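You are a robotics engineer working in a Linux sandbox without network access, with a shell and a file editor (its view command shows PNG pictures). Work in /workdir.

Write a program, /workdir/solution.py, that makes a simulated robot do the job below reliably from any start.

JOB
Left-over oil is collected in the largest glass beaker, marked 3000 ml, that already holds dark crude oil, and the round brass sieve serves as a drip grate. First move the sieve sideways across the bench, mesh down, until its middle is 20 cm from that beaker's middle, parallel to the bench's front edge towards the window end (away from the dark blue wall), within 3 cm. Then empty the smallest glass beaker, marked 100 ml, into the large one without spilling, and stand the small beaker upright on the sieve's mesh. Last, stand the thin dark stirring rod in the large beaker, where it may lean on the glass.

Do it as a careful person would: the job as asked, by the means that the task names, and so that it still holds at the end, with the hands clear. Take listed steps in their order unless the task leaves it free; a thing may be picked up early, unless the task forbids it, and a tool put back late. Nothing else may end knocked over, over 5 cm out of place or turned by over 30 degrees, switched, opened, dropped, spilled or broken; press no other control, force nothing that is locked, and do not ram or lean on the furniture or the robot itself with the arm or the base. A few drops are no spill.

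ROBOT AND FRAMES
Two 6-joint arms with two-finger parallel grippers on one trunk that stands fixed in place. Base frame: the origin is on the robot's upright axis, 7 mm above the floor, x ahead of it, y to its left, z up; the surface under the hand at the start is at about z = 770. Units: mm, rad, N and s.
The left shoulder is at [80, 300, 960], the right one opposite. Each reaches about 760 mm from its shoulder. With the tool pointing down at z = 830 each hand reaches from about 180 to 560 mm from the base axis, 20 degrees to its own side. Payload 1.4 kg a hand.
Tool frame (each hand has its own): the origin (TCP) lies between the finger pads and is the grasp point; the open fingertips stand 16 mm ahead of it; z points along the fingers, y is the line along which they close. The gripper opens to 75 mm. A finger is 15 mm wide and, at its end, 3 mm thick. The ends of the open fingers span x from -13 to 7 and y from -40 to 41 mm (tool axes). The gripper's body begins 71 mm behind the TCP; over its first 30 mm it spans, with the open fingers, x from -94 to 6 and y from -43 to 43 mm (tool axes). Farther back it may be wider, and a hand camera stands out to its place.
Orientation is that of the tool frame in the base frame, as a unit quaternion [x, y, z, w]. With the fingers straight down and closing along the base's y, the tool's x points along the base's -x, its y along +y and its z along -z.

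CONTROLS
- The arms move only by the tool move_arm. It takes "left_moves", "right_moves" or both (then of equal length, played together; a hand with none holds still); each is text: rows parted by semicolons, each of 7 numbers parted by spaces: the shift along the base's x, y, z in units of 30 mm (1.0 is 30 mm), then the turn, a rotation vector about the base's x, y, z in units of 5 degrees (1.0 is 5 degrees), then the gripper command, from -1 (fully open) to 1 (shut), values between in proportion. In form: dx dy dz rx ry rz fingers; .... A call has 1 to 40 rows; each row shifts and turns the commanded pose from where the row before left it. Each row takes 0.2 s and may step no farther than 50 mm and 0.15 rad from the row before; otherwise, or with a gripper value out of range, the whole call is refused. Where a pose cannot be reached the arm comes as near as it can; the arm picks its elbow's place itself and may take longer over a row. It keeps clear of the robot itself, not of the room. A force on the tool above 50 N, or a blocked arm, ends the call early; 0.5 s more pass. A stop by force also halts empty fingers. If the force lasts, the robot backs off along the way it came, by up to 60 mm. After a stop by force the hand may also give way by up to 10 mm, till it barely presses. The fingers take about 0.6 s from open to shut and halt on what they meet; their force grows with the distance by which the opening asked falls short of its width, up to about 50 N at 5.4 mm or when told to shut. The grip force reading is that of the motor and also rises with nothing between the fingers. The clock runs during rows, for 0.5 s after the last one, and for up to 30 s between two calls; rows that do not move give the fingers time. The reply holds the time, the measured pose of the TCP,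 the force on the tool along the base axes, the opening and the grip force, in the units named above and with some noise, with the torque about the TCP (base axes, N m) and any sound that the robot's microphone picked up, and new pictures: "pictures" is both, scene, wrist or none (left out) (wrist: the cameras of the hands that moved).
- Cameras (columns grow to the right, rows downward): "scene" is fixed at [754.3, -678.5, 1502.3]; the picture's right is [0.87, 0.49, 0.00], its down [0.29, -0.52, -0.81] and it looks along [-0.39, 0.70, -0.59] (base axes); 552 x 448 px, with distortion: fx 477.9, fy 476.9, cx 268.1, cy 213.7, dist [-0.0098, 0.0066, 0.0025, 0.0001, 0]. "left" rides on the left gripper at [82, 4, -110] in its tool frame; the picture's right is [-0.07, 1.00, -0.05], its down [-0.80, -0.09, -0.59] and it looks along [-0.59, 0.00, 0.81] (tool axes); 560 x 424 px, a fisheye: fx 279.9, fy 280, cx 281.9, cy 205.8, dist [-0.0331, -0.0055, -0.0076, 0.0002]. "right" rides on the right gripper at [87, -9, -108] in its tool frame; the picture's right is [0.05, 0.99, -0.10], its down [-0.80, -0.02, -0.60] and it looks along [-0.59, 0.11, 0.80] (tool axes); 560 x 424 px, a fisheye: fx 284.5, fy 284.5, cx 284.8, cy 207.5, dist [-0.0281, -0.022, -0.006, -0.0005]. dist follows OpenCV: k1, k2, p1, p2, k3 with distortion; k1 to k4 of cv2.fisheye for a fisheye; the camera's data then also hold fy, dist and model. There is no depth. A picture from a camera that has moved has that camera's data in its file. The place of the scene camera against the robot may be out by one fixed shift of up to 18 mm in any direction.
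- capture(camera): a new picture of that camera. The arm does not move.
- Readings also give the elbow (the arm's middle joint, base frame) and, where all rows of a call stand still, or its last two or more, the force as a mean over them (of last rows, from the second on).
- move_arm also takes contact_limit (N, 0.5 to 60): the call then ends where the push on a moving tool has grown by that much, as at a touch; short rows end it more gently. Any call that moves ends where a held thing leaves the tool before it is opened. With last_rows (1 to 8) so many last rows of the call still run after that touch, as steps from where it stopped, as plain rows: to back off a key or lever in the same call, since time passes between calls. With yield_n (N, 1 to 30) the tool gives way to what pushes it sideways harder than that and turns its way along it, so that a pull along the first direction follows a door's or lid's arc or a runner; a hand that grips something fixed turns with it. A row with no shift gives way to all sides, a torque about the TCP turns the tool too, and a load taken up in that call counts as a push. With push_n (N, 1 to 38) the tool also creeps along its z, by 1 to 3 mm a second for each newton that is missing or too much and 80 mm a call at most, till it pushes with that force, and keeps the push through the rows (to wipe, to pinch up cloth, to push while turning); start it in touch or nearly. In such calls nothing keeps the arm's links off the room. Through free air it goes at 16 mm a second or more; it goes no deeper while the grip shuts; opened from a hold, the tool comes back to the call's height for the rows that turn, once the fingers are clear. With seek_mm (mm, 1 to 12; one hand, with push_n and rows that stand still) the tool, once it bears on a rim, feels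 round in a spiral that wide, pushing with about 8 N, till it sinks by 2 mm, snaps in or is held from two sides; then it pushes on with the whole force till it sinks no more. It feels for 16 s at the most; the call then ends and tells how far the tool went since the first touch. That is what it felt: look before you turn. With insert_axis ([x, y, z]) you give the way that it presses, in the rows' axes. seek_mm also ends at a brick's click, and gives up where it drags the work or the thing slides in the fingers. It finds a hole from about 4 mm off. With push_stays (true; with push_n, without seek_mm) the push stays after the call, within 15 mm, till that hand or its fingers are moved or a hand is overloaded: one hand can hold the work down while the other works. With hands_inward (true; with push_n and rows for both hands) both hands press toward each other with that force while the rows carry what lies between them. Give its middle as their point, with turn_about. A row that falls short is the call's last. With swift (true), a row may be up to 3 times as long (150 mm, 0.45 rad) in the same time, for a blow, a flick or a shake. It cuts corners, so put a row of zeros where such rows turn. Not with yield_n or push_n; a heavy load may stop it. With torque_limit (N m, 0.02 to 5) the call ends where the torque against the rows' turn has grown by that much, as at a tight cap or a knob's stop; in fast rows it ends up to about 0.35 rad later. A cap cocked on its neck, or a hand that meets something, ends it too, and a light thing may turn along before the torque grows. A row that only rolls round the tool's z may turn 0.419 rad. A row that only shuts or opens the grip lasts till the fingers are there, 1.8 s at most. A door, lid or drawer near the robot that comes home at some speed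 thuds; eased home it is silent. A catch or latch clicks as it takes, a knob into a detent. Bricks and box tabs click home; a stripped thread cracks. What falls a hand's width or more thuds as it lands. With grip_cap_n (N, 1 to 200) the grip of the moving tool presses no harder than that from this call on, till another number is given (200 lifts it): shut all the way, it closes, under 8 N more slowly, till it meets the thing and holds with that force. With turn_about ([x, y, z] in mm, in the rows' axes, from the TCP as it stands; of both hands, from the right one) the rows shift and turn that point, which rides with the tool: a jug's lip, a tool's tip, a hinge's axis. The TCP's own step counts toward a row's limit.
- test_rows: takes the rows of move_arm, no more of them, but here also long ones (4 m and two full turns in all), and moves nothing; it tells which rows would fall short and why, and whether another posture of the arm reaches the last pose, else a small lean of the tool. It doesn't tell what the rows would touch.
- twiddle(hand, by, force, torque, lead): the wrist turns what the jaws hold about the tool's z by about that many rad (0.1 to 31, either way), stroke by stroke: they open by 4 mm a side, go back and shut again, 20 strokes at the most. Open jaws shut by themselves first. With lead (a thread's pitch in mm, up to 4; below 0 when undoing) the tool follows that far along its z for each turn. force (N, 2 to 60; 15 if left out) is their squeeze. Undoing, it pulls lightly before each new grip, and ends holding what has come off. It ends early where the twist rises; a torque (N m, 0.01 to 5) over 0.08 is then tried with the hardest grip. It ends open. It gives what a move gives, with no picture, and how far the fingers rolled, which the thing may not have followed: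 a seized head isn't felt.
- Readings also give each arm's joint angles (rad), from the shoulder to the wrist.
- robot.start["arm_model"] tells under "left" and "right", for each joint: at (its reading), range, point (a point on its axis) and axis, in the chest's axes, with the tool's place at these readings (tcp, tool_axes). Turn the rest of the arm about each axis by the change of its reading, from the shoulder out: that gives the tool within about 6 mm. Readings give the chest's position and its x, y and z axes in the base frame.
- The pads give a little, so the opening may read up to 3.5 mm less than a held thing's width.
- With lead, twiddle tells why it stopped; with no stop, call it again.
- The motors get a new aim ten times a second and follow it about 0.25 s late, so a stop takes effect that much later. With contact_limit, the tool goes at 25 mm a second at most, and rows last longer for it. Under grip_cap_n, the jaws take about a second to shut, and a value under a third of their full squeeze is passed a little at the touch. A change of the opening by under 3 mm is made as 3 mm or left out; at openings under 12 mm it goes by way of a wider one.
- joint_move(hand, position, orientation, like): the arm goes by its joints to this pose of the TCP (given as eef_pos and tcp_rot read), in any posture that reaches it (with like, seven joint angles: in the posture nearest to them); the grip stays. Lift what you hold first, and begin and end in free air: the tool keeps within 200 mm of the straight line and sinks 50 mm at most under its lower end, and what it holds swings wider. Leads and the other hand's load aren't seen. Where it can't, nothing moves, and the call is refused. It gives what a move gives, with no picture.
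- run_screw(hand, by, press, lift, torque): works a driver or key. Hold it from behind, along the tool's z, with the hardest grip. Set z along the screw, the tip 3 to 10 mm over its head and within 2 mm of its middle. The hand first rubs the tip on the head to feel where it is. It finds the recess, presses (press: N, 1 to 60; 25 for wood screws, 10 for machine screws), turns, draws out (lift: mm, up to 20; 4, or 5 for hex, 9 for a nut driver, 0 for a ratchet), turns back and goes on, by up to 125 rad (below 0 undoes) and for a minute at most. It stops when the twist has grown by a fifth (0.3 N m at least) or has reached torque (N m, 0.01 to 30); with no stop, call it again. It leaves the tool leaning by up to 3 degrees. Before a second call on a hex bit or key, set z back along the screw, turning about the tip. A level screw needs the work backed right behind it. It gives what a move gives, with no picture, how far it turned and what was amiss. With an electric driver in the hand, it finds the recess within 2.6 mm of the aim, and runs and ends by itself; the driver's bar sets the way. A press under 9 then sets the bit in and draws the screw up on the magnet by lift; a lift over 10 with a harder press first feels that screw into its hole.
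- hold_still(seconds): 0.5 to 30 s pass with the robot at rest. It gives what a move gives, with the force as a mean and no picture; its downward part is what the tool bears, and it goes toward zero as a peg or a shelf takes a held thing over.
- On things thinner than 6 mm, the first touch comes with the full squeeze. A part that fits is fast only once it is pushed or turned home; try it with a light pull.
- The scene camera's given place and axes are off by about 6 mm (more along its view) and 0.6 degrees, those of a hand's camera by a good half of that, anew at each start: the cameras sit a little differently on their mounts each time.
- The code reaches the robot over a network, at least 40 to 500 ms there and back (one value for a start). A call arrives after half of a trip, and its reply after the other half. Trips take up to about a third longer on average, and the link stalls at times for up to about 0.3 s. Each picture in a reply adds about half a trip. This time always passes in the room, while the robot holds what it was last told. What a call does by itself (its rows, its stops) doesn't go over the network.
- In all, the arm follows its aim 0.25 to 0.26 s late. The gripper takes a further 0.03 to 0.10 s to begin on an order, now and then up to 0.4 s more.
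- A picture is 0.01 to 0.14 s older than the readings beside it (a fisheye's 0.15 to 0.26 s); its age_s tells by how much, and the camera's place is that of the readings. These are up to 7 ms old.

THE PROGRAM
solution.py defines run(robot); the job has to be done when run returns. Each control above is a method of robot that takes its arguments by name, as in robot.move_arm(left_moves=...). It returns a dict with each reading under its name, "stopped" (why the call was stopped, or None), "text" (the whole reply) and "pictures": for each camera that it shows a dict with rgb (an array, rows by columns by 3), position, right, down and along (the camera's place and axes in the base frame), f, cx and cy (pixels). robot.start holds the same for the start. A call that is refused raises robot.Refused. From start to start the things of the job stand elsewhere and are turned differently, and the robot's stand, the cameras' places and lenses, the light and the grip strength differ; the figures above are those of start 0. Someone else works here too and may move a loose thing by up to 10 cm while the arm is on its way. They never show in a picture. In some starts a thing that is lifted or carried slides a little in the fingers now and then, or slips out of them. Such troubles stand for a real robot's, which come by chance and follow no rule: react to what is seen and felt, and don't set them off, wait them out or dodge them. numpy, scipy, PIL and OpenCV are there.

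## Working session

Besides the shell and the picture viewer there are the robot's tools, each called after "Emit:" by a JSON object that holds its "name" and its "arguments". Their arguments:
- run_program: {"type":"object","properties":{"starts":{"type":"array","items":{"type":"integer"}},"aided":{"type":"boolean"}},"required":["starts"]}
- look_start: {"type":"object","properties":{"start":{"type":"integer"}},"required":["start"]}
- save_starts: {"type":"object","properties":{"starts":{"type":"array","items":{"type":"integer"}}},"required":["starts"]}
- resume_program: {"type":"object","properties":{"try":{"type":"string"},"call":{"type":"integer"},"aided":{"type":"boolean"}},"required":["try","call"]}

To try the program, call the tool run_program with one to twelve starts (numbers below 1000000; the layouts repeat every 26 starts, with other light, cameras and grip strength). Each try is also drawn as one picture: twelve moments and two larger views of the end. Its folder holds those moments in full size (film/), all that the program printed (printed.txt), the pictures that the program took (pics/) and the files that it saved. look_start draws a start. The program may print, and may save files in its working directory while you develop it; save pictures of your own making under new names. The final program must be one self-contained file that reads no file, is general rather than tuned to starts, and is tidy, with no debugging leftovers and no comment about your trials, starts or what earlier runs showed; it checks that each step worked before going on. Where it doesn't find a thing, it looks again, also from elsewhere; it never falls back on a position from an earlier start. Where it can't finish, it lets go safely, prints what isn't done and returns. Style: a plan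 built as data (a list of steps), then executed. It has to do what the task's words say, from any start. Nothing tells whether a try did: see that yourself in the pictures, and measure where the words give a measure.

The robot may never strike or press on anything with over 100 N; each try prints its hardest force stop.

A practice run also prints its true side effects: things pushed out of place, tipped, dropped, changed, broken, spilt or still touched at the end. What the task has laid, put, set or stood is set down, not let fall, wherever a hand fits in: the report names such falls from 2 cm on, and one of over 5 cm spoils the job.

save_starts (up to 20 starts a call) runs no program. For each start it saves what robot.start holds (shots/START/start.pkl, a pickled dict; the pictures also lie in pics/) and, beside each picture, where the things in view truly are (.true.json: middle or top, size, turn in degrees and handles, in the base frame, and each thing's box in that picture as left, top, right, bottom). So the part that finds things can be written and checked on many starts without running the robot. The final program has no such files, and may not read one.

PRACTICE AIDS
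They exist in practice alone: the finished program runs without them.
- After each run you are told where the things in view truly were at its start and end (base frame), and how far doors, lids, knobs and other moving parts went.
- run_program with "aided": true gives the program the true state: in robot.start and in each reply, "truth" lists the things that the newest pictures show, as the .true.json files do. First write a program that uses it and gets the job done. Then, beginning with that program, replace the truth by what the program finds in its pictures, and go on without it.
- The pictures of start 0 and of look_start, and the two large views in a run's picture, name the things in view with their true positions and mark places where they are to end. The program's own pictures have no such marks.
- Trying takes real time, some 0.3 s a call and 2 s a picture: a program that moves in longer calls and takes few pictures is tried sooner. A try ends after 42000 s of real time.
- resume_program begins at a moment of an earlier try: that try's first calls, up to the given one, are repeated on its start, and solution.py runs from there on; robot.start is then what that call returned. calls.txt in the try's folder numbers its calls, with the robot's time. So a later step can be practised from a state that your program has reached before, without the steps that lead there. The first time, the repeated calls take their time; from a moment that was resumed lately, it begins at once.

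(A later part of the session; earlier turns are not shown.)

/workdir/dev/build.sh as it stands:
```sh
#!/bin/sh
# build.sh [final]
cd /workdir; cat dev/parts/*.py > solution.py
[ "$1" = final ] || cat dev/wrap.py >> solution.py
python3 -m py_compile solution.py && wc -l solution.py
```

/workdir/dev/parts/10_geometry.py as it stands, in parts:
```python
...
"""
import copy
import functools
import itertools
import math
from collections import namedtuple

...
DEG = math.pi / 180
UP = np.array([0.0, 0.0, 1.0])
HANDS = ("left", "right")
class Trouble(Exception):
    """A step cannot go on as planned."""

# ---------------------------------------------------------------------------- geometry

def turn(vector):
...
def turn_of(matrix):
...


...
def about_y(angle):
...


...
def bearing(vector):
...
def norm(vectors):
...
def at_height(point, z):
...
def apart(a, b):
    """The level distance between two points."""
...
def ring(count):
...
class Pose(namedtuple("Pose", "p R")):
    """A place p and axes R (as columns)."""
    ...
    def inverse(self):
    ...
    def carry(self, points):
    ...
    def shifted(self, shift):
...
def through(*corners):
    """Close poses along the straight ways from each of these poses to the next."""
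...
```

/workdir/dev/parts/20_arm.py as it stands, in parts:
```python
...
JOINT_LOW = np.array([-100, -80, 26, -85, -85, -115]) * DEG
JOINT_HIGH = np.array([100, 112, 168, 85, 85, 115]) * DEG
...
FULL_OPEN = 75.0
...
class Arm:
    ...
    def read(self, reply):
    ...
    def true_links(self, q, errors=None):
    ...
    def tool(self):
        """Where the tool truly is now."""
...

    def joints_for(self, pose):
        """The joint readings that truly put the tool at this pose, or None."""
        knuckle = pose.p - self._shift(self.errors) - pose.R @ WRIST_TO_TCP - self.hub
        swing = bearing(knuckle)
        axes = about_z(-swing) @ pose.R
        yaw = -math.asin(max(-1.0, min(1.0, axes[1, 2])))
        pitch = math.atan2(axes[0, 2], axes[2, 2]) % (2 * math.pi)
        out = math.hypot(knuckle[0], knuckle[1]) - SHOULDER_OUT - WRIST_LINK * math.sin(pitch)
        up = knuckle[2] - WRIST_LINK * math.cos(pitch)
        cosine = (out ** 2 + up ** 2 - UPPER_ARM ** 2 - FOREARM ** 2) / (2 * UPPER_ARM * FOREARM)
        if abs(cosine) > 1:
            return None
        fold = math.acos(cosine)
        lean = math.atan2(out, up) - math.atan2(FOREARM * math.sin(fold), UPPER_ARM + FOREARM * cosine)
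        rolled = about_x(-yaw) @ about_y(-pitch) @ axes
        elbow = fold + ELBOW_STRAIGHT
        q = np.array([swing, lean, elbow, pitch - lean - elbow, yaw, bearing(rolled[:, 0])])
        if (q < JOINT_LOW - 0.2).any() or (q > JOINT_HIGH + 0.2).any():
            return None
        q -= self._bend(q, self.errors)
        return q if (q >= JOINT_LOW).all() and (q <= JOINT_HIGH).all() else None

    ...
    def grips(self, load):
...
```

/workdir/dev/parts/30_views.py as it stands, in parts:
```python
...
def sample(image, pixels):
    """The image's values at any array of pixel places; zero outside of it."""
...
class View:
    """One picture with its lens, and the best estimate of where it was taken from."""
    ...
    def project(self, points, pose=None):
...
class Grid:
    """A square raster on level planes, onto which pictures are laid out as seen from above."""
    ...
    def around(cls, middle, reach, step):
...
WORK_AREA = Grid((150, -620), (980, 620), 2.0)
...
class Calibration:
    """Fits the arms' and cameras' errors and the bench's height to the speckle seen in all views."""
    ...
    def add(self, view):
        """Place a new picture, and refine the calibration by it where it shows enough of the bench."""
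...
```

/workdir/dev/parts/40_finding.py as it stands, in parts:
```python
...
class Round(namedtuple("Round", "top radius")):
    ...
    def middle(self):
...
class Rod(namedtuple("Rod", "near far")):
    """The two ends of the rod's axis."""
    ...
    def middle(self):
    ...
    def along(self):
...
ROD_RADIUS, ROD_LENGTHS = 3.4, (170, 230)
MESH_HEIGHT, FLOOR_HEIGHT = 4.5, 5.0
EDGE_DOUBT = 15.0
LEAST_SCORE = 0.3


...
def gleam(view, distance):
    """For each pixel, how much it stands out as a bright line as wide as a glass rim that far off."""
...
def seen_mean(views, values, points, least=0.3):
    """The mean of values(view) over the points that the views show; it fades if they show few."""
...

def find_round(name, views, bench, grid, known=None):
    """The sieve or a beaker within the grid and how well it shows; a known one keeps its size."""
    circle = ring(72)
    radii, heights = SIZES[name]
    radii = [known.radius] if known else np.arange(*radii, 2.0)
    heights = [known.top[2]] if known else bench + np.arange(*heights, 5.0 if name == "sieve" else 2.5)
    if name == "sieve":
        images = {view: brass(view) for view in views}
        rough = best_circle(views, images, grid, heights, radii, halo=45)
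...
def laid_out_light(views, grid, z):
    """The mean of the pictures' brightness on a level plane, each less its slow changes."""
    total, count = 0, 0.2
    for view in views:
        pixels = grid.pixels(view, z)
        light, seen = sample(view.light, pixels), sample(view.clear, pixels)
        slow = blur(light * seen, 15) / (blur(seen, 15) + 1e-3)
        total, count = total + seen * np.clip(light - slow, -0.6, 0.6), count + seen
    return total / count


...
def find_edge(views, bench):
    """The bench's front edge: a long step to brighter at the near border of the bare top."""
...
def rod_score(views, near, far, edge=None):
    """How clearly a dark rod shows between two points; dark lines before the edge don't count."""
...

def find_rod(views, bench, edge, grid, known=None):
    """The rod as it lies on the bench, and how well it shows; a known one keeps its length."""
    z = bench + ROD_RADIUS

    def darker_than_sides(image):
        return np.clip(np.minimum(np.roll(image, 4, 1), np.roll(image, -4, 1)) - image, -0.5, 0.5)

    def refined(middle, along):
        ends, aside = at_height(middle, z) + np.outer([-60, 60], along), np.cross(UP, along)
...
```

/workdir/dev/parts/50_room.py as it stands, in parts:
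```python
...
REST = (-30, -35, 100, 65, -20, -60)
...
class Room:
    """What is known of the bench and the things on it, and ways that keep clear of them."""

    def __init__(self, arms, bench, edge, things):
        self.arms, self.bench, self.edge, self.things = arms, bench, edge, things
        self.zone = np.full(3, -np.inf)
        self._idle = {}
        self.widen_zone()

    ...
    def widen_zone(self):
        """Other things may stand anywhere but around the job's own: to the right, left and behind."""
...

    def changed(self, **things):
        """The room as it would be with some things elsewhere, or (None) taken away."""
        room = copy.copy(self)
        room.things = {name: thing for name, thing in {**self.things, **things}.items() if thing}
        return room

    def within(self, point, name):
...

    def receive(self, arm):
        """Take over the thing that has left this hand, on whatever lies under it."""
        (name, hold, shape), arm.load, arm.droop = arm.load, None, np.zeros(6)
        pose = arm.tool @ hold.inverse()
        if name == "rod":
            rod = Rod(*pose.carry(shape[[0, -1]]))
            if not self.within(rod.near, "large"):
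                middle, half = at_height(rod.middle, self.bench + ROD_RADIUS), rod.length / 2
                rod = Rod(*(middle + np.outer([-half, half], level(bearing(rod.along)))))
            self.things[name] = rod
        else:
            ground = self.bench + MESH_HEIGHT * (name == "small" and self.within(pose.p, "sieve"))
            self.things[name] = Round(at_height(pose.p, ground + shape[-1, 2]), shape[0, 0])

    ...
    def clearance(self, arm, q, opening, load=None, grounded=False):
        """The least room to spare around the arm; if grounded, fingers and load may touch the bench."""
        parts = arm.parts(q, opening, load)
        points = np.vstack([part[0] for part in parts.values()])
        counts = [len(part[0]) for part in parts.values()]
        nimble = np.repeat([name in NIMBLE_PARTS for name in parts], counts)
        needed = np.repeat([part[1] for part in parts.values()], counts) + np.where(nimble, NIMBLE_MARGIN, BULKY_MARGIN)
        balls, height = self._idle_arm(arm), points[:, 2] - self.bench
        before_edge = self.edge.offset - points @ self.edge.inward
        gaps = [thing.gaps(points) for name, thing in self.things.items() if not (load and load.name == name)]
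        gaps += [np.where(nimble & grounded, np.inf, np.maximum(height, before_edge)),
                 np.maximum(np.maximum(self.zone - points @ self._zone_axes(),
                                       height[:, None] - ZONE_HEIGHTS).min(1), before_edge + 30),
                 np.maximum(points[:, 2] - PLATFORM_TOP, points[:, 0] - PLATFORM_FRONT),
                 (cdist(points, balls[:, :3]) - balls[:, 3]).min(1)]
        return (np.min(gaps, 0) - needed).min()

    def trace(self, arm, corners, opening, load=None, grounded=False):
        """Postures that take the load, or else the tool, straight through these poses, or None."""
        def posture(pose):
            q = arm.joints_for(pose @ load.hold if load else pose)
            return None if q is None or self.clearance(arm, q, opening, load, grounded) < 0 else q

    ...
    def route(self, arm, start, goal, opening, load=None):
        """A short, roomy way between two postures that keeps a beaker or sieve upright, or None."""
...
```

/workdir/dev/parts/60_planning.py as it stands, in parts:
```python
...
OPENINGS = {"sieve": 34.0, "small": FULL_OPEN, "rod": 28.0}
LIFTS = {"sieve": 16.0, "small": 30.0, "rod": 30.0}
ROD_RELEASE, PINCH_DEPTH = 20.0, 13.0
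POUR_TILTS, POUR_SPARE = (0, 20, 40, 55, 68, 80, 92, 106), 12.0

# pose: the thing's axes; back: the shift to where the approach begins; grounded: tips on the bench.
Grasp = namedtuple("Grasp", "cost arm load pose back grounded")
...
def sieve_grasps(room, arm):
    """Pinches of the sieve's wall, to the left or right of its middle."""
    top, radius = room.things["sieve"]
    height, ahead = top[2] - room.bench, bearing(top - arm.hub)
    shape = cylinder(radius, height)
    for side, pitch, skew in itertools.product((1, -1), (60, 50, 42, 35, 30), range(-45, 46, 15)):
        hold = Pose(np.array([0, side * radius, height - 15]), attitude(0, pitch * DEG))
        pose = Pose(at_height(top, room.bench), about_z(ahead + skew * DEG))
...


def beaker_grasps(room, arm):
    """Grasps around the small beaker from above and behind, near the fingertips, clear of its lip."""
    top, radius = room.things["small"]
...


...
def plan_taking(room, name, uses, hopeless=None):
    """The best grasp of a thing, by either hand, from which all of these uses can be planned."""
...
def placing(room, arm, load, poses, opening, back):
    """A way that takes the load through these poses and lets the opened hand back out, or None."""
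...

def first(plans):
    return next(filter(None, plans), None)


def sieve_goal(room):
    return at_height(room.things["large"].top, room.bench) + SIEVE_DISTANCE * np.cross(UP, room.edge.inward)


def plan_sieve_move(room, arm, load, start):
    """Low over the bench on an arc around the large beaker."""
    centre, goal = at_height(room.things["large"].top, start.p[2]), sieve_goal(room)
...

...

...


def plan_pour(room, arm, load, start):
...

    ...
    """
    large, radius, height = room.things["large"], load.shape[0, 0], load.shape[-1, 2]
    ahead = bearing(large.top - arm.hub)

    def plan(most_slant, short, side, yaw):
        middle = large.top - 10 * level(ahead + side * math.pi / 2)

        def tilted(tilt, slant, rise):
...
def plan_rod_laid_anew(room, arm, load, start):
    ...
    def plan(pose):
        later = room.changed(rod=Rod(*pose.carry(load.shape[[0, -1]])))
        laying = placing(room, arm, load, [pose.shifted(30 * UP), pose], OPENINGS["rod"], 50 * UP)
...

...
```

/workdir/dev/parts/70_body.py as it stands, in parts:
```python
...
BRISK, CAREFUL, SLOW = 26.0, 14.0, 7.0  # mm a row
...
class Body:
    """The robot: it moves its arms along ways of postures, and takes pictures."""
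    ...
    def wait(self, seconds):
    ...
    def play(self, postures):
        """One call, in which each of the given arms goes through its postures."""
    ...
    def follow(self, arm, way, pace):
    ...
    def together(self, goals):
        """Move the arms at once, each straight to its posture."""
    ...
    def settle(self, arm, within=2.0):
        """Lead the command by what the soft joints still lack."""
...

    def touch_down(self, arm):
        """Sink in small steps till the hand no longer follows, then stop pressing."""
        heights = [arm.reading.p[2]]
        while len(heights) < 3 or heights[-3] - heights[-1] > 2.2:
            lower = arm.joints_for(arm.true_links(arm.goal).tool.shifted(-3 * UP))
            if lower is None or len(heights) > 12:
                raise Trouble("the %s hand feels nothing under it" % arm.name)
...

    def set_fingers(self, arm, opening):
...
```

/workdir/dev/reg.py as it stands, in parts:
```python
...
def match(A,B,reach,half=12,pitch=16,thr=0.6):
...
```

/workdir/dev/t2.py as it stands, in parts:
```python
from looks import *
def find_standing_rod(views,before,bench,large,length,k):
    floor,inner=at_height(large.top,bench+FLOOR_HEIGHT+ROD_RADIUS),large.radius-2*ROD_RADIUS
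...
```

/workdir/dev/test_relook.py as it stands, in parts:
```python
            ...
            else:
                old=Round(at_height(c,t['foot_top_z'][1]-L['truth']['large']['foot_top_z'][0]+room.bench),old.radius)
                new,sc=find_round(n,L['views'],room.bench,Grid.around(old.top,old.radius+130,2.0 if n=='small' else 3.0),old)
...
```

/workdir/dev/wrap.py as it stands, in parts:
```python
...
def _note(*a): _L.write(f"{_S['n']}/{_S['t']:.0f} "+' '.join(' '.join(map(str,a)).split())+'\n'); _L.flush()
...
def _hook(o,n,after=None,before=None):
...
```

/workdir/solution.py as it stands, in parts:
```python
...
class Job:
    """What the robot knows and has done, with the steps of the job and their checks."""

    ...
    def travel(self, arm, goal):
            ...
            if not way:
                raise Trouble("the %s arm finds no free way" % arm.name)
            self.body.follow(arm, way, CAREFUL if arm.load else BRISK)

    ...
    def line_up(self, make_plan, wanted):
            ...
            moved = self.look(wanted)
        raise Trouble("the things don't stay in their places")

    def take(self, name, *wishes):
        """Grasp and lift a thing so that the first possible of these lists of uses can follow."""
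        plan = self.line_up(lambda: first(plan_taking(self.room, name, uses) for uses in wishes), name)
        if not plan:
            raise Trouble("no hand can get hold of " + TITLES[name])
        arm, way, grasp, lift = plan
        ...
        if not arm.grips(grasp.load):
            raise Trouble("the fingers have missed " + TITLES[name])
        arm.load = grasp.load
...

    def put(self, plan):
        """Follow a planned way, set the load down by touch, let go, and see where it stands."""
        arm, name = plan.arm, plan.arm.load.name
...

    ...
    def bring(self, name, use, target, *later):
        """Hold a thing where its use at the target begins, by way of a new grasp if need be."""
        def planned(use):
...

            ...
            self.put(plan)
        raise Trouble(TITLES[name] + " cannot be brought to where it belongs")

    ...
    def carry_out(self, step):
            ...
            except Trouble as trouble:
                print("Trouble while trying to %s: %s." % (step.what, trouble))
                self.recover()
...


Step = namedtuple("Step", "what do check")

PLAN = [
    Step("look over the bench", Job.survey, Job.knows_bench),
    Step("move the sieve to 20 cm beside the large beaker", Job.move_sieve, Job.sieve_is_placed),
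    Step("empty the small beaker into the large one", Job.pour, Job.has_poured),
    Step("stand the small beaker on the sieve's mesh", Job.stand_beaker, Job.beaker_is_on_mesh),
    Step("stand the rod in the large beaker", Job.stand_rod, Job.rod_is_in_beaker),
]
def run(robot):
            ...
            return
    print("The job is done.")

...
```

```bash
cd /workdir/dev && export OMP_NUM_THREADS=1 OPENBLAS_NUM_THREADS=1 && cat >> parts/40_finding.py <<'E'
def find_standing_rod(views, earlier, bench, large, length):
    """The rod in the large beaker, as a streak that earlier pictures from the same places lack, or None."""
    floor, inner = at_height(large.top, bench + FLOOR_HEIGHT), large.radius - 2 * ROD_RADIUS
    feet = np.vstack([r * ring(int(r / 1.5) + 1) for r in np.linspace(0, inner, 8)])
    spans = (inner * ring(90) - feet[:, None]).reshape(-1, 3)
    spans[:, 2] = np.sqrt(length ** 2 - norm(spans) ** 2)
    feet = floor + np.repeat(feet, 90, 0)
    points = feet[:, None] + spans[:, None] * np.linspace(0.45, 0.98, 20)[:, None]
    score = np.zeros(len(points))
    for view in views:
        before = first(other for other in earlier[::-1] if norm(other.pose.p - view.pose.p) < 20)
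        if before:
            distance = norm(view.pose.p - large.top) / 1.6
            now, then = (sample(np.dstack([gleam(v, distance), v.clear]), v.project(points))
                         for v in (view, before))
            change = (np.minimum(abs(now - then)[..., 0], 0.4) * (now * then)[..., 1]).mean(1)
            score += change - np.median(change)
    best = np.argmax(score)
    return Rod(feet[best], feet[best] + spans[best]) if score[best] > LEAST_STREAK else None


def find_hold(views, arm):
    """How the thing sits in the fingers now: a beaker may have sunk in them, the rod may have swung."""
    (name, hold, shape), tool = arm.load, arm.tool
    if name == "small":
        circle = shape[0, 0] * ring(48)
        rings = np.vstack([circle + shape[-1, 2] * UP, 0.96 * circle + 2 * UP])
        images = {view: gleam(view, norm(view.pose.p - tool.p)) for view in views}
        holds = [hold.shifted(sunk * UP) for sunk in range(-6, 26)]
    elif name == "rod":
        holds = [Pose(hold.p + [shift, 0, 0], about_y(swung * DEG) @ hold.R)
                 for shift in range(-6, 7, 3) for swung in range(-45, 46)]
    else:
        return hold

    def score(trial):
        pose = tool @ trial.inverse()
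        if name == "rod":
            return rod_score(views, *pose.carry(shape[[0, -1]]))
        points = pose.carry(rings)
        return seen_mean(views, lambda view: sample(images[view], view.project(points)), points)

    best = max(holds, key=score)
    return best if score(best) > 0.15 + 1.3 * max(score(hold), 0) else hold


def holds_oil(view):
    """Whether the beaker in this camera's hand is much darker near its foot than near its rim."""
    pose, shape = view.arm.tool @ view.arm.load.hold.inverse(), view.arm.load.shape
    radius, height = shape[0, 0], shape[-1, 2]
    band = np.array([(-0.8 * radius, y, z) for y in range(-14, 15, 2) for z in range(0, 11, 2)])
    low, high = (np.median(sample(view.light, view.project(pose.carry(band + share * height * UP))))
                 for share in (0.09, 0.7))
    return math.exp(low - high) < OIL_DARKNESS


E
python3 - <<'E'
p='parts/40_finding.py'; s=open(p).read()
s=s.replace("LEAST_SCORE = 0.3\n","LEAST_SCORE, LEAST_STREAK, OIL_DARKNESS = 0.28, 0.42, 0.68\n"); open(p,'w').write(s)
p='parts/60_planning.py'; s=open(p).read()
f='''def first(plans):
    return next(filter(None, plans), None)


'''
s=s.replace(f,'')
s=s.replace("""    ahead = bearing(large.top - arm.hub)

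    def plan(most_slant""","""    ahead = bearing(large.top - arm.hub)
    if height - load.hold.p[2] < LEAST_DEPTH:
        return None

    def plan(most_slant""").replace("POUR_TILTS, POUR_SPARE = (0, 20, 40, 55, 68, 80, 92, 106), 12.0\n","POUR_TILTS, POUR_SPARE = (0, 20, 40, 55, 68, 80, 92, 106), 12.0\nLEAST_DEPTH = 9.0  # of the grasp below the small beaker's rim\n")
open(p,'w').write(s)
p='parts/10_geometry.py'; s=open(p).read()
s=s.replace('''# ---------------------------------------------------------------------------- geometry
''','''def first(candidates):
    return next(filter(None, candidates), None)


# ---------------------------------------------------------------------------- geometry
''').replace("import functools\n","").replace("import copy\n","import contextlib\nimport copy\n").replace("from collections import namedtuple","from collections import Counter, namedtuple")
open(p,'w').write(s)
E
cat > parts/80_job.py <<'E'
# ---------------------------------------------------------------------------- the job

LOOKOUTS = ((10, 0, 85, 83, 0, 0), (5, -12, 82, 78, -25, 55), (25, 22, 50, 83, 0, 0),
            (38, -25, 97, 78, 10, -55))
TITLES = {"sieve": "the sieve", "large": "the large beaker", "small": "the small beaker", "rod": "the rod"}
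STOPOVERS = {"small": [plan_between_hands], "rod": [plan_rod_laid_anew], "sieve": []}
NEARBY, FAR_AND_WIDE = 140.0, 350.0
ATTEMPTS = 4


class Job:
    """What the robot knows and has done, with the steps of the job and their checks."""

    def __init__(self, robot):
        self.body = Body(robot)
        self.arms = self.body.arms
        self.calibration = Calibration(self.arms)
        self.album = [View(name, picture, self.arms) for name, picture in robot.start["pictures"].items()]
        self.room = None
        self.attempts = Counter()
        self.grasps = {}
        self.unseen = set()  # things whose place no picture has confirmed
        self.poured = False

    # ------------------------------------------------------------------------ looking

    def pictures(self, *cameras):
        views = self.body.pictures(*cameras)
        for view in views:
            self.calibration.add(view)
        return views

    def find(self, name, views, edge, known=None, reach=0):
        """A thing on the bench, or None if the views don't show it well."""
        bench = self.calibration.bench
        if name == "rod":
            grid = Grid.around(known.middle, known.length / 2 + reach, 2.0) if known else WORK_AREA
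            thing, score = find_rod(views, bench, edge, grid, known)
        else:
            step = 2.0 if name == "small" else 3.0
            grid = Grid.around(known.top, known.radius + reach, step) if known else Grid(*SEARCHED, step)
            thing, score = find_round(name, views, bench, grid, known)
        return thing if score >= LEAST_SCORE else None

    def find_again(self, name, views, reach):
        things, standing = self.room.things, None
        if name == "rod" and name in self.grasps and apart(things[name].middle, things["large"].top) < 120:
            standing = find_standing_rod(views, self.album, self.room.bench, things["large"],
                                         things[name].length)
        return standing or self.find(name, views, self.room.edge, things[name], reach)

    def update(self, views, wanted, reach):
        """Take the things' places and the hands' holds from these views; tells whether any has changed."""
        changed = False
        for name, old in self.room.things.items():
            arm = self.holder(name)
            if arm:
                hold = find_hold(views, arm)
                changed |= hold is not arm.load.hold
                arm.load = arm.load._replace(hold=hold)
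            elif not (name == "rod" and self.rod_is_in_beaker()):
                new = self.find_again(name, views, reach if name == wanted else NEARBY)
                shift = norm(new.middle - old.middle) if new else 0
                if new and (name in self.unseen or shift > (30 if name == "rod" else 10)):
                    self.room.things[name] = new
                    self.unseen.discard(name)
                    changed |= shift > 8
        if "rod" not in self.unseen and not self.rod_is_in_beaker():
            self.album += views
        self.room.widen_zone()
        return changed

    def look(self, wanted=None):
        """Look at everything, and from elsewhere till the wanted thing shows; tells of any change."""
        self.unseen |= {wanted} - {None}
        views = self.pictures("scene", *HANDS)
        changed = self.update(views, wanted, NEARBY)
        if wanted in self.unseen:
            for posture, arm in itertools.product(LOOKOUTS, self.arms.values()):
                if wanted in self.unseen and not arm.load:
                    with contextlib.suppress(Trouble):
                        self.travel(arm, arm.posture(posture))
                        views = views[1:] + self.pictures(arm.name)
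                        changed |= self.update(views, wanted, FAR_AND_WIDE)
            self.park()
        if wanted in self.unseen:
            raise Trouble("%s is not to be seen as it should be" % TITLES[wanted])
        return changed

    # ------------------------------------------------------------------------ handling

    def holder(self, name):
        return first(arm for arm in self.arms.values() if arm.load and arm.load.name == name)

    def travel(self, arm, goal):
        if norm(goal - arm.goal) > 0.002:
            way = self.room.route(arm, arm.goal, goal, max(arm.opening, arm.aimed_opening), arm.load)
            if not way:
                raise Trouble("the %s arm finds no free way" % arm.name)
            self.body.follow(arm, way, CAREFUL if arm.load else BRISK)

    def park(self, but=None):
        for arm in self.arms.values():
            if arm is not but and not arm.load:
                arm.aimed_opening = 0
                self.travel(arm, arm.posture(REST))

    def back_off(self, arm, shift):
        way = map(arm.joints_for, through(arm.tool, arm.tool.shifted(shift))[1:])
        self.body.follow(arm, [arm.goal] + [q for q in way if q is not None], SLOW)

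    def line_up(self, make_plan, wanted):
        """Go to where a planned way begins and look; plan anew for as long as things change."""
        plan, changed = None, True
        for _ in range(6):
            plan = make_plan() or not changed and plan
            if not plan:
                return None
            self.park(but=plan.arm)
            if not plan.arm.load:
                plan.arm.aimed_opening = OPENINGS[wanted]
            self.travel(plan.arm, plan.way[0])
            if not changed:
                return plan
            changed = self.look(wanted)
        raise Trouble("the things don't stay in their places")

    def take(self, name, wishes):
        """Grasp and lift a thing so that the first possible of these lists of uses can follow."""
        if name in self.unseen:
            self.look(name)
        plan = self.line_up(lambda: first(plan_taking(self.room, name, uses) for uses in wishes), name)
        if not plan:
            raise Trouble("no hand can get hold of " + TITLES[name])
        arm, way, grasp, lift = plan
        self.body.follow(arm, way[:-1] if grasp.grounded else way, SLOW)
        self.body.settle(arm)
        if grasp.grounded:
            self.body.touch_down(arm)
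        self.unseen.add(name)
        self.body.set_fingers(arm, 0)
        if not arm.grips(grasp.load):
            raise Trouble("the fingers have missed " + TITLES[name])
        arm.load, self.grasps[name] = grasp.load, grasp
        self.body.follow(arm, lift[1:], SLOW)
        return arm

    def put(self, plan):
        """Follow a planned way, set the load down by touch, let go, and see where it stands."""
        arm, name = plan.arm, plan.arm.load.name
        self.body.follow(arm, plan.way[:-1], SLOW)
        self.body.settle(arm, 4.0)
        self.body.touch_down(arm)
        self.room.receive(arm)
        self.body.set_fingers(arm, plan.opening)
        self.back_off(arm, plan.back)
        self.park()
        self.look(name)

    def put_aside(self, arm, *uses):
        """Set the load down on the bench as the first possible use says, or else where it was taken."""
        grasp = self.grasps[arm.load.name]
        plan = self.line_up(lambda: first(self.planned(arm, use) for use in uses)
                            or plan_return(self.room, arm, grasp), None)
        if not plan:
            raise Trouble("there is no place to set down " + TITLES[arm.load.name])
        self.put(plan)

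    def planned(self, arm, use):
        return use(self.room, arm, arm.load, arm.true_links(arm.goal).tool @ arm.load.hold.inverse())

    def bring(self, name, use, target, *later):
        """Hold a thing where its use at the target begins, by way of a new grasp if need be."""
        self.empty_hands(but=name)
        wishes = [[use, *later]] * bool(later) + [[use]] + [[stopover] for stopover in STOPOVERS[name]]
        for _ in range(3):
            arm = self.holder(name) or self.take(name, wishes)
            plan = self.line_up(lambda: self.planned(arm, use), target)
            if plan:
                return plan
            self.put_aside(arm, *STOPOVERS[name])
        raise Trouble(TITLES[name] + " cannot be brought to where it belongs")

    def empty_hands(self, but=None):
        for arm in self.arms.values():
            if arm.load and arm.load.name != but:
                self.put_aside(arm)

    def recover(self):
        """After trouble: take away the hands that hold nothing, and see where things are now."""
        for arm in self.arms.values():
            if arm.load and not arm.grips(arm.load):
                self.room.receive(arm)
            if not arm.load and arm.tool.p[2] < self.room.bench + 260:
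                at_beaker = apart(arm.tool.p, self.room.things["small"].top) < 45
                self.body.set_fingers(arm, FULL_OPEN if at_beaker else max(arm.opening, ROD_RELEASE))
                self.back_off(arm, 40 * UP - 45 * arm.tool.R[:, 2])
        self.park()
        self.look()

    # ------------------------------------------------------------------------ steps and checks

    def survey(self):
        """Each further survey adds pictures from farther out to the sides."""
        arms, swing = self.arms.values(), 10 * (sum(self.attempts.values()) - 1)
        self.body.together({arm: arm.goal + np.array([0, -10, -20, 18, 0, 0]) * DEG for arm in arms})
        for posture in [*(np.array(LOOKOUTS) - [swing, 0, 0, 0, 0, 0]), REST]:
            self.body.together({arm: arm.posture(posture) for arm in arms})
            self.album += self.body.pictures(*HANDS)
        self.album += self.body.pictures("scene")
        if not self.calibration.survey(self.album):
            raise Trouble("the two hands' pictures don't match")
        edge = find_edge(self.album, self.calibration.bench)
        things = {name: self.find(name, self.album, edge) for name in TITLES}
        for name, thing in things.items():
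            if not thing:
                raise Trouble(TITLES[name] + " is not to be seen")
        self.room = Room(self.arms, self.calibration.bench, edge, things)

    def knows_bench(self):
        return self.room is not None

    def move_sieve(self):
        self.put(self.bring("sieve", plan_sieve_move, "large"))

    def sieve_is_placed(self):
        miss = apart(self.room.things["sieve"].top, sieve_goal(self.room))
        return "sieve" not in self.unseen and miss < (26 if self.poured else 20)

    def pour(self):
        arm, way = self.bring("small", plan_pour, "large", plan_on_mesh)
        try:
            for piece in np.array_split(way, 6):
                self.body.follow(arm, piece, SLOW)
            self.body.wait(4)
        finally:
            if arm.grips(arm.load):
                reached = np.argmin(norm(way - arm.q))
                self.body.follow(arm, way[reached::-1], CAREFUL)
        views = self.pictures(arm.name, "scene")
        arm.load = arm.load._replace(hold=find_hold(views, arm))
        self.poured = not holds_oil(views[0])

    def has_poured(self):
        return self.poured

    def stand_beaker(self):
        self.put(self.bring("small", plan_on_mesh, "sieve"))

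    def beaker_is_on_mesh(self):
        return "small" not in self.unseen and self.room.within(self.room.things["small"].top, "sieve")

    def stand_rod(self):
        self.put(self.bring("rod", plan_rod_in_beaker, "large"))

    def rod_is_in_beaker(self):
        rod = self.room.things["rod"]
        return "rod" not in self.unseen and rod.along[2] > 0.3 and self.room.within(rod.middle, "large")

    def carry_out(self, plan):
        """Keep doing the first step whose check does not hold; gives the steps that are left undone."""
        while True:
            undone = list(itertools.dropwhile(lambda step: step.check(self), plan))
            if not undone or self.attempts[undone[0]] == ATTEMPTS:
                break
            self.attempts[undone[0]] += 1
            self.attempt(undone[0].what, undone[0].do)
        self.attempt("let go", Job.empty_hands)
        return undone

    def attempt(self, what, do):
        try:
            do(self)
        except Trouble as trouble:
            print("Trouble while trying to %s: %s." % (what, trouble))
            if self.knows_bench():
                with contextlib.suppress(Trouble):
                    self.recover()


Step = namedtuple("Step", "what do check")

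PLAN = [
    Step("look over the bench", Job.survey, Job.knows_bench),
    Step("move the sieve to 20 cm beside the large beaker", Job.move_sieve, Job.sieve_is_placed),
    Step("empty the small beaker into the large one", Job.pour, Job.has_poured),
    Step("stand the small beaker on the sieve's mesh", Job.stand_beaker, Job.beaker_is_on_mesh),
    Step("stand the rod in the large beaker", Job.stand_rod, Job.rod_is_in_beaker),
]


def run(robot):
    undone = Job(robot).carry_out(PLAN)
    print("Not done: %s." % "; ".join(step.what for step in undone) if undone else "The job is done.")
E
python3 - <<'E'
p='parts/60_planning.py'; s=open(p).read()
s=s.replace('''def sieve_goal(room):''','''def plan_return(room, arm, grasp):
    """Setting the load down where it was taken."""
    name = arm.load.name
    poses = [grasp.pose.shifted(LIFTS[name] * UP), grasp.pose]
    return first(placing(room, arm, load, poses, OPENINGS[name], grasp.back) for load in (arm.load, grasp.load))


def sieve_goal(room):''')
open(p,'w').write(s)
p='parts/40_finding.py'; s=open(p).read()
s=s.replace("EDGE_DOUBT = 15.0\n","EDGE_DOUBT = 15.0\nSEARCHED = (200, -560), (920, 560)\n"); open(p,'w').write(s)
p='parts/50_room.py'; s=open(p).read()
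s=s.replace('''        gaps = [thing.gaps(points) for name, thing in self.things.items() if not (load and load.name == name)]
''','''        carried = self.carried(load)
        gaps = [thing.gaps(points) for name, thing in self.things.items() if name not in carried]
''').replace('''    def receive(self, arm):''','''    def carried(self, load):
        """The names of the things that go along with a load."""
        if load and load.name == "sieve" and self.within(self.things["small"].top, "sieve"):
            return ["sieve", "small"]
        return [load.name] if load else []

    def receive(self, arm):''')
open(p,'w').write(s)
E
cat > hooks.py <<'E'
_hook(Job,'__init__',before=lambda j,r:_S.__setitem__('job',j))
def _found(r,name):
    t=_S['truth'].get(name); _S.setdefault('f',[]).append(f"{name[:2]} {r[1]:.2f} {(r[0].middle-t['centre'])[:2].round() if t else r[0].middle.round()}".replace('.]',']').replace('. ',' '))
_hook(globals(),'find_round',lambda r,name,*a:_found(r,name))
_hook(globals(),'find_rod',lambda r,*a:_found(r,'rod'))
_hook(globals(),'find_standing_rod',lambda r,*a:_note('STANDING',r and (r.middle.round(),round(math.acos(r.along[2])/DEG))))
_hook(globals(),'holds_oil',lambda r,*a:_note('OIL',r))
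_hook(globals(),'find_hold',lambda r,v,a:r is not a.load.hold and _note('HOLD',a.load.name,r.p-a.load.hold.p,turn_of(r.R@a.load.hold.R.T)/DEG))
def _looked(r,j,views,wanted,reach):
    s=' '.join(_S.pop('f',[]))
    for arm in j.arms.values():
        t=arm.load and _S['truth'].get(arm.load.name)
        if t:
            P=arm.tool@arm.load.hold.inverse(); s+=f" INHAND {arm.load.name} {(t['centre']-P.carry([0,0,arm.load.shape[-1,2]/2])).round()} tilt {t['tilt']} vs {math.acos(P.R[2,2])/DEG:.0f}"
    _note('LOOK' if reach==NEARBY else 'LOOKFAR',wanted,r,s)
_hook(Job,'update',_looked)
_hook(Room,'__init__',lambda r,m,*a:_note('ROOM',' '.join(_S.pop('f',[])),'edge',round(bearing(m.edge.inward)/DEG,1),'over',round(m.edge.offset-m.things['rod'].near@m.edge.inward),'L',round(m.things['rod'].length)))
_hook(Calibration,'survey',lambda r,c,v:_note('calib',r,round(c.bench,1),_S['truth'].get('sieve',{}).get('foot_top_z')))
_hook(Calibration,'add',lambda r,c,v:v.arm and _note('  play',v.name,v.play[:3],(v.play[3:]/DEG).round(2).tolist(),sum(len(t.first_rays) for t in c.ties if t.first is v)))
_hook(Job,'take',lambda a,j,n,*w:_note('TOOK',n,a.name,'pitch',round(math.asin(-a.load.hold.R[2,2])/DEG),'hold',a.load.hold.p,'w',a.opening))
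_hook(Body,'touch_down',lambda r,b,a,*x:_note('touch',(a.tool@a.load.hold.inverse() if a.load else a.tool).p-_S['job'].room.bench*UP))
_hook(Job,'recover',before=lambda j:_note('RECOVER'))
def _pics(r,b,*c):
    j=_S['job']
    if j.room is None: return
    _S['looks'].append(dict(n=_S['n'],truth=dict(_S['truth']),bench=j.room.bench,edge=tuple(j.room.edge),things={k:tuple(v) for k,v in j.room.things.items()},
        arms={h:dict(q=a.q,opening=a.opening,lead=a.lead.copy(),aim=tuple(a.aim),goal=a.goal,droop=a.droop.copy(),aimed_opening=a.aimed_opening,errors=a.errors.copy(),home=a.home,camera=a.camera,hub=a.hub,load=a.load and (a.load.name,tuple(a.load.hold),a.load.shape)) for h,a in b.arms.items()},views=list(r)))
_hook(Body,'pictures',_pics)
E
./build.sh; grep -v "play" ../runs/011_start41/trace.txt | awk -F/ '$1>=160 && $1<=215' | grep -v "^\S* \. . 1 " | sed 's/sieve 0.*rod 0/rod 0/; s/ F \[[^]]*\]//' | cut -c1-120
```

```text
1730 solution.py
160/306 . r 3 [ 500.9 -183.4 800.9] e [2.9 2.3 1.6] w 27.6
161/309 . r 11 [ 498. -184.4 848.2] e [-2.8 -1. -2.8] w 28.0
162/315 . r 24 [ 275.2 -399.6 1163.3] e [-1.2 0.9 2.5] w 0.0
166/316 LOOK rod False rod 0.70 [-0 0]
167/325 . r 26 [ 426.5 -126.9 838.3] e [1.4 2.5 2.3] w 28.0
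171/326 LOOK rod True rod 0.42 [2 0]
172/336 . r 33 [ 549.5 -271.7 856.4] e [ 3.9 -0.4 5.1] w 28.0
176/337 LOOK rod False rod 0.59 [ 1 -1]
177/340 . r 4 [ 548.6 -273.1 855. ] e [ 3.2 -0.7 3.8] w 28.0
178/343 . r 10 [ 547.2 -272.9 812.3] e [ 1.7 -0.5 4. ] w 28.0
183/347 touch [ 544.4 -272.5 20.2]
184/349 . r 3 [ 546.7 -271.9 807. ] e [-0. 0.2 2.4] w 0.4
184/349 RECOVER
185/350 . r 3 [ 546.8 -272.2 806.9] e [ 0.1 -0.1 2.3] w 20.4
186/354 . r 16 [ 537. -269.8 890.8] e [-2.1 -0.6 -0.4] w 20.4
187/359 . r 22 [ 274.1 -399. 1161.4] e [-2.3 1.5 0.6] w 0.0
191/360 LOOK rod False rod 0.74 [-1 0]
192/370 . r 29 [ 544.1 -270.8 853.4] e [-1.6 0.5 3.5] w 28.0
196/371 LOOK rod False rod 0.67 [2 0]
197/376 . r 8 [ 547.3 -269. 849.2] e [-0.4 0.3 -1.9] w 28.0
198/379 . r 10 [ 549.5 -268.4 813.4] e [1.7 0.9 5.1] w 28.0
206/385 touch [ 546.6 -270. 14.4]
207/387 . r 3 [ 549. -268.9 800.7] e [-0.3 -0.2 1.5] w 5.6
208/389 . r 8 [ 545.2 -270.1 828.6] e [-2.5 -0.8 -2.5] w 5.6 T [ 3. 1. 13.] 89
208/389 TOOK rod right pitch -10 hold [-12.8 0. 97.2] w 5.6
211/394 . r 10 [ 496.5 -234.3 832.4] e [2. 1.2 0.4] w 5.6 T [ 3. 0. 14.] 90
215/395 LOOK None False sieve 0.45 [-1 1] large 0.65 [ 0 -0] small 0.70 [-1 -0] INHAND rod [-2. 1. -1.] tilt 90 vs 90
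```

```bash
cd /workdir && cat > dev/touches.py <<'E'
import sys,re,glob,numpy as np
for d in sorted(sum((glob.glob('/workdir/runs/'+a) for a in sys.argv[1:]),[])):
    cur=[];out=[]
    for l in open(d+'/trace.txt'):
        m=re.match(r'\S+ \. . (\d+) \[(.*?)\] e \[(.*?)\] w (\S+) F \[(.*?)\]',l)
        if m:
            if m[1]!='1': cur=[]
            cur.append((float(m[2].split()[2]),float(m[3].split()[2]),int(m[5].split()[2]))); w=float(m[4])
        if ' touch ' in l:
            z=float(re.search(r'\[(.*)\]',l)[1].split()[2]); c=np.array(cur[:-1])
            out.append(f"w{w:.0f} z{z:.0f}: "+' '.join(f"{a-cur[-1][0]+z:.0f}/{e:.0f}" for a,e,f in c[-4:]))
    print(d.split('start')[-1],' | '.join(out))
E
python3 dev/touches.py '011*'
```

```text
28 w6 z2: 4/-1 3/1 2/3 2/6 | w52 z8: 10/-2 9/0 7/2 7/5
29 w6 z2: 6/1 3/1 3/4 2/6 | w49 z13: 15/4 13/4 11/6 12/9 | w28 z15: 19/-1 16/-0 15/1 15/4 | w28 z15: 18/-1 16/-1 15/1 15/4 | w28 z15: 18/-1 16/-1 15/1 15/4 | w28 z15: 19/-1 16/-0 15/1 14/4
30 w6 z7: 9/2 8/4 8/6 | w50 z17: 16/5 16/4 16/8 16/11
31 w5 z0: 3/1 0/1 -0/4 -0/7 | w52 z8: 10/2 9/3 8/5 8/8 | w28 z16: 21/-0 17/-1 15/1 15/4 | w6 z2: 5/1 2/1 2/4 2/6 | w28 z16: 19/1 16/1 16/4 15/6 | w6 z4: 6/2 4/3 4/6 4/9
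32 w3 z3: 11/4 4/-3 4/0 4/2 | w48 z10: 14/3 11/2 9/4 9/7 | w6 z1: 9/-4 1/-12 2/-8 2/-5
34 w5 z1: 11/4 5/-3 5/1 4/3 | w49 z8: 11/2 8/1 7/4 8/7
37 w3 z7: 9/1 7/3 7/5 | w52 z8: 10/1 7/1 7/4 7/7 | w6 z3: 6/-1 2/-1 2/2 2/4
38 
41 w4 z3: 6/-2 4/-2 4/2 4/4 | w49 z4: 6/-1 4/-0 4/3 4/6 | w50 z9: 13/1 8/-1 8/3 8/6 | w28 z15: 17/3 14/3 14/6 14/9 | w6 z1: 3/2 1/3 1/6 1/8 | w28 z20: 20/-3 21/-2 21/1 20/3 | w28 z14: 16/4 14/4 13/6 13/9 | w6 z1: 5/1 3/1 1/2 1/5 | w6 z6: 7/1 0/-3 1/1 1/3
42 w2 z14: 14/4 14/4 13/7 13/10 | w50 z10: 14/3 10/1 10/4 10/8 | w6 z3: 10/-3 3/-6 3/-3 3/-0
49 w3 z6: 9/3 8/5 6/6 6/8 | w50 z8: 13/1 8/-1 7/1 7/4 | w28 z16: 22/-2 18/-3 16/-1 16/2 | w6 z3: 5/-2 3/-1 3/1 3/4 | w28 z17: 20/-1 17/-0 17/2 17/5 | w5 z6: 8/2 6/2 6/5 6/8
51 w3 z6: 8/0 8/2 7/5
```

```bash
cd /workdir/dev && export OMP_NUM_THREADS=1 OPENBLAS_NUM_THREADS=1 && python3 - <<'E'
p='parts/70_body.py'; s=open(p).read()
s=s.replace("""        heights = [arm.reading.p[2]]
        while len(heights) < 3 or heights[-3] - heights[-1] > 2.2:""","""        heights, steps = [arm.reading.p[2]], 3 if arm.load else 4
        while len(heights) <= steps or heights[-1 - steps] - heights[-1] > 2.8:""").replace("len(heights) > 12","len(heights) > 15")
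open(p,'w').write(s)
p='parts/50_room.py'; s=open(p).read()
s=s.replace("""        self._idle = {}
""","""        self.doubt = 0.0  # mm; a room that is only foreseen asks for more leeway
        self._idle = {}
""")
s=s.replace("""    def changed(self, **things):""","""    def changed(self, doubt=0.0, **things):""").replace("""        room = copy.copy(self)
""","""        room = copy.copy(self)
        room.doubt += doubt
""")
s=s.replace("""            q = arm.joints_for(pose @ load.hold if load else pose)
            return None if q is None or self.clearance(arm, q, opening, load, grounded) < 0 else q""","""            q = arm.joints_for(pose @ load.hold if load else pose, self.doubt * DEG)
            return None if q is None or self.clearance(arm, q, opening, load, grounded) < self.doubt else q""")
open(p,'w').write(s)
p='parts/20_arm.py'; s=open(p).read()
s=s.replace("def joints_for(self, pose):","def joints_for(self, pose, leeway=0.0):").replace("return q if (q >= JOINT_LOW).all() and (q <= JOINT_HIGH).all() else None","return q if np.minimum(q - JOINT_LOW, JOINT_HIGH - q).min() >= leeway else None")
open(p,'w').write(s)
p='parts/60_planning.py'; s=open(p).read()
s=s.replace("later = room.changed(rod=","later = room.changed(doubt=4.0, rod=")
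open(p,'w').write(s)
E
seq 0 25 | grep -v '^10$' | xargs -n13 -P2 python3 test_plan.py | sort -n | sed 's/ c[0-9-]* / /g; s/ R / /g; s/ R / /g'
```

```text
0: SV l p60 off0 t0 | SM 2pour r p36 t0 | ROD r p-10[21 2 14] RELAY[ 240 -213][ 414 -298] r p15[61 -6 21] dive90 t1
1: SV l p60 off0 t0 | SM 2pour r p36 t1 | ROD l p22[ 39 -18 103] dive75 t1
2: SV l p60 off0 t0 | SM 2pour r p36 t1 | ROD r p-10[34 3 16] RELAY[ 231 -202][ 412 -294] r p12[ 33 12 -105] dive90 t1
3: SV l p60 off0 t0 | SM 2pour r p36 t1 | ROD l p22[ 37 -18 105] dive75 t1
4: SV l p60 off0 t0 | SM 2pour r p36 t1 | ROD r p-10[37 1 8] RELAY[ 281 -221][ 471 -298] r p22[ 48 31 -110] dive60 t15
5: SV l p60 off0 t0 | SM 2pour r p36 t1 | ROD r p-10[32 2 10] RELAY[ 258 -185][ 455 -238] r p8[66 -3 21] dive90 t2
6: SV l p60 off0 t0 | SM 2pour r p36 t0 | ROD l p22[ 28 -15 111] dive75 t1
7: SV l p60 off0 t0 | SM 1pour r p28 relay[522 14] l p36 t4 | ROD l p22[-26 2 113] dive45 t3
8: SV l p60 off0 t0 | SM 2pour r p36 t0 | ROD l p22[ 36 -16 109] dive75 t2
9: SV l p60 off0 t0 | SM 2pour r p36 t1 | ROD l p22[ 50 -20 113] dive90 t1
11: SV l p60 off0 t0 | SM 2pour r p36 t0 | ROD l p12[ 64 -11 108] dive90 t1
12: SV l p60 off0 t0 | SM 2pour r p36 t1 | ROD r p-10[22 2 13] RELAY[ 239 -212][ 416 -295] r p15[62 -5 21] dive90 t1
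13: SV l p60 off0 t0 | SM 2pour r p36 t1 | ROD l p22[ 51 -21 112] dive90 t1
14: SV l p60 off0 t0 | SM 2pour r p35 t1 | ROD l p22[ 53 -20 113] dive90 t2
15: SV l p42 off0 t0 | SM 1pour r p35 relay[534 -12] l p36 t3 | ROD r p-10[48 3 17] RELAY[ 419 -119][ 560 -255] r p22[-47 16 -96] dive45 t7
16: SV l p50 off0 t0 | SM 2pour r p36 t1 | ROD r p-10[39 3 18] RELAY[ 356 -161][ 533 -244] r p22[ 33 26 -114] dive75 t15
17: SV l p60 off0 t0 | SM 2pour r p36 t0 | ROD r p-10[29 4 22] RELAY[ 230 -155][ 415 -233] r p15[65 -7 27] dive90 t4
18: SV l p60 off0 t0 | SM 2pour r p36 t1 | ROD l p12[ 57 -12 103] dive90 t1
19: SV l p60 off0 t0 | SM 2pour r p36 t0 | ROD l p22[ 49 -21 107] dive90 t1
20: SV l p60 off0 t0 | SM 2pour r p36 t1 | ROD l p22[ 30 -15 112] dive75 t1
21: SV l p60 off0 t0 | SM 2pour r p36 t1 | ROD l p12[ 40 -8 105] dive75 t1
22: SV l p60 off0 t0 | SM 2pour r p36 t1 | ROD l p22[ 50 -21 111] dive90 t1
23: SV l p60 off0 t0 | SM 2pour r p36 t1 | ROD r p-10[24 2 12] RELAY[ 256 -198][ 441 -261] r p15[68 -5 20] dive90 t1
24: SV l p35 off5 t0 | SM 1pour r p35 relay[556 2] l p36 t3 | ROD r p-10[51 3 15] RELAY[ 436 -142][ 574 -280] r p22[-47 13 -99] dive45 t4
25: SV l p42 off0 t0 | SM 1pour r p35 relay[532 -12] l p36 t3 | ROD r p-10[48 3 17] RELAY[ 417 -120][ 557 -256] r p22[-47 16 -96] dive45 t7
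```

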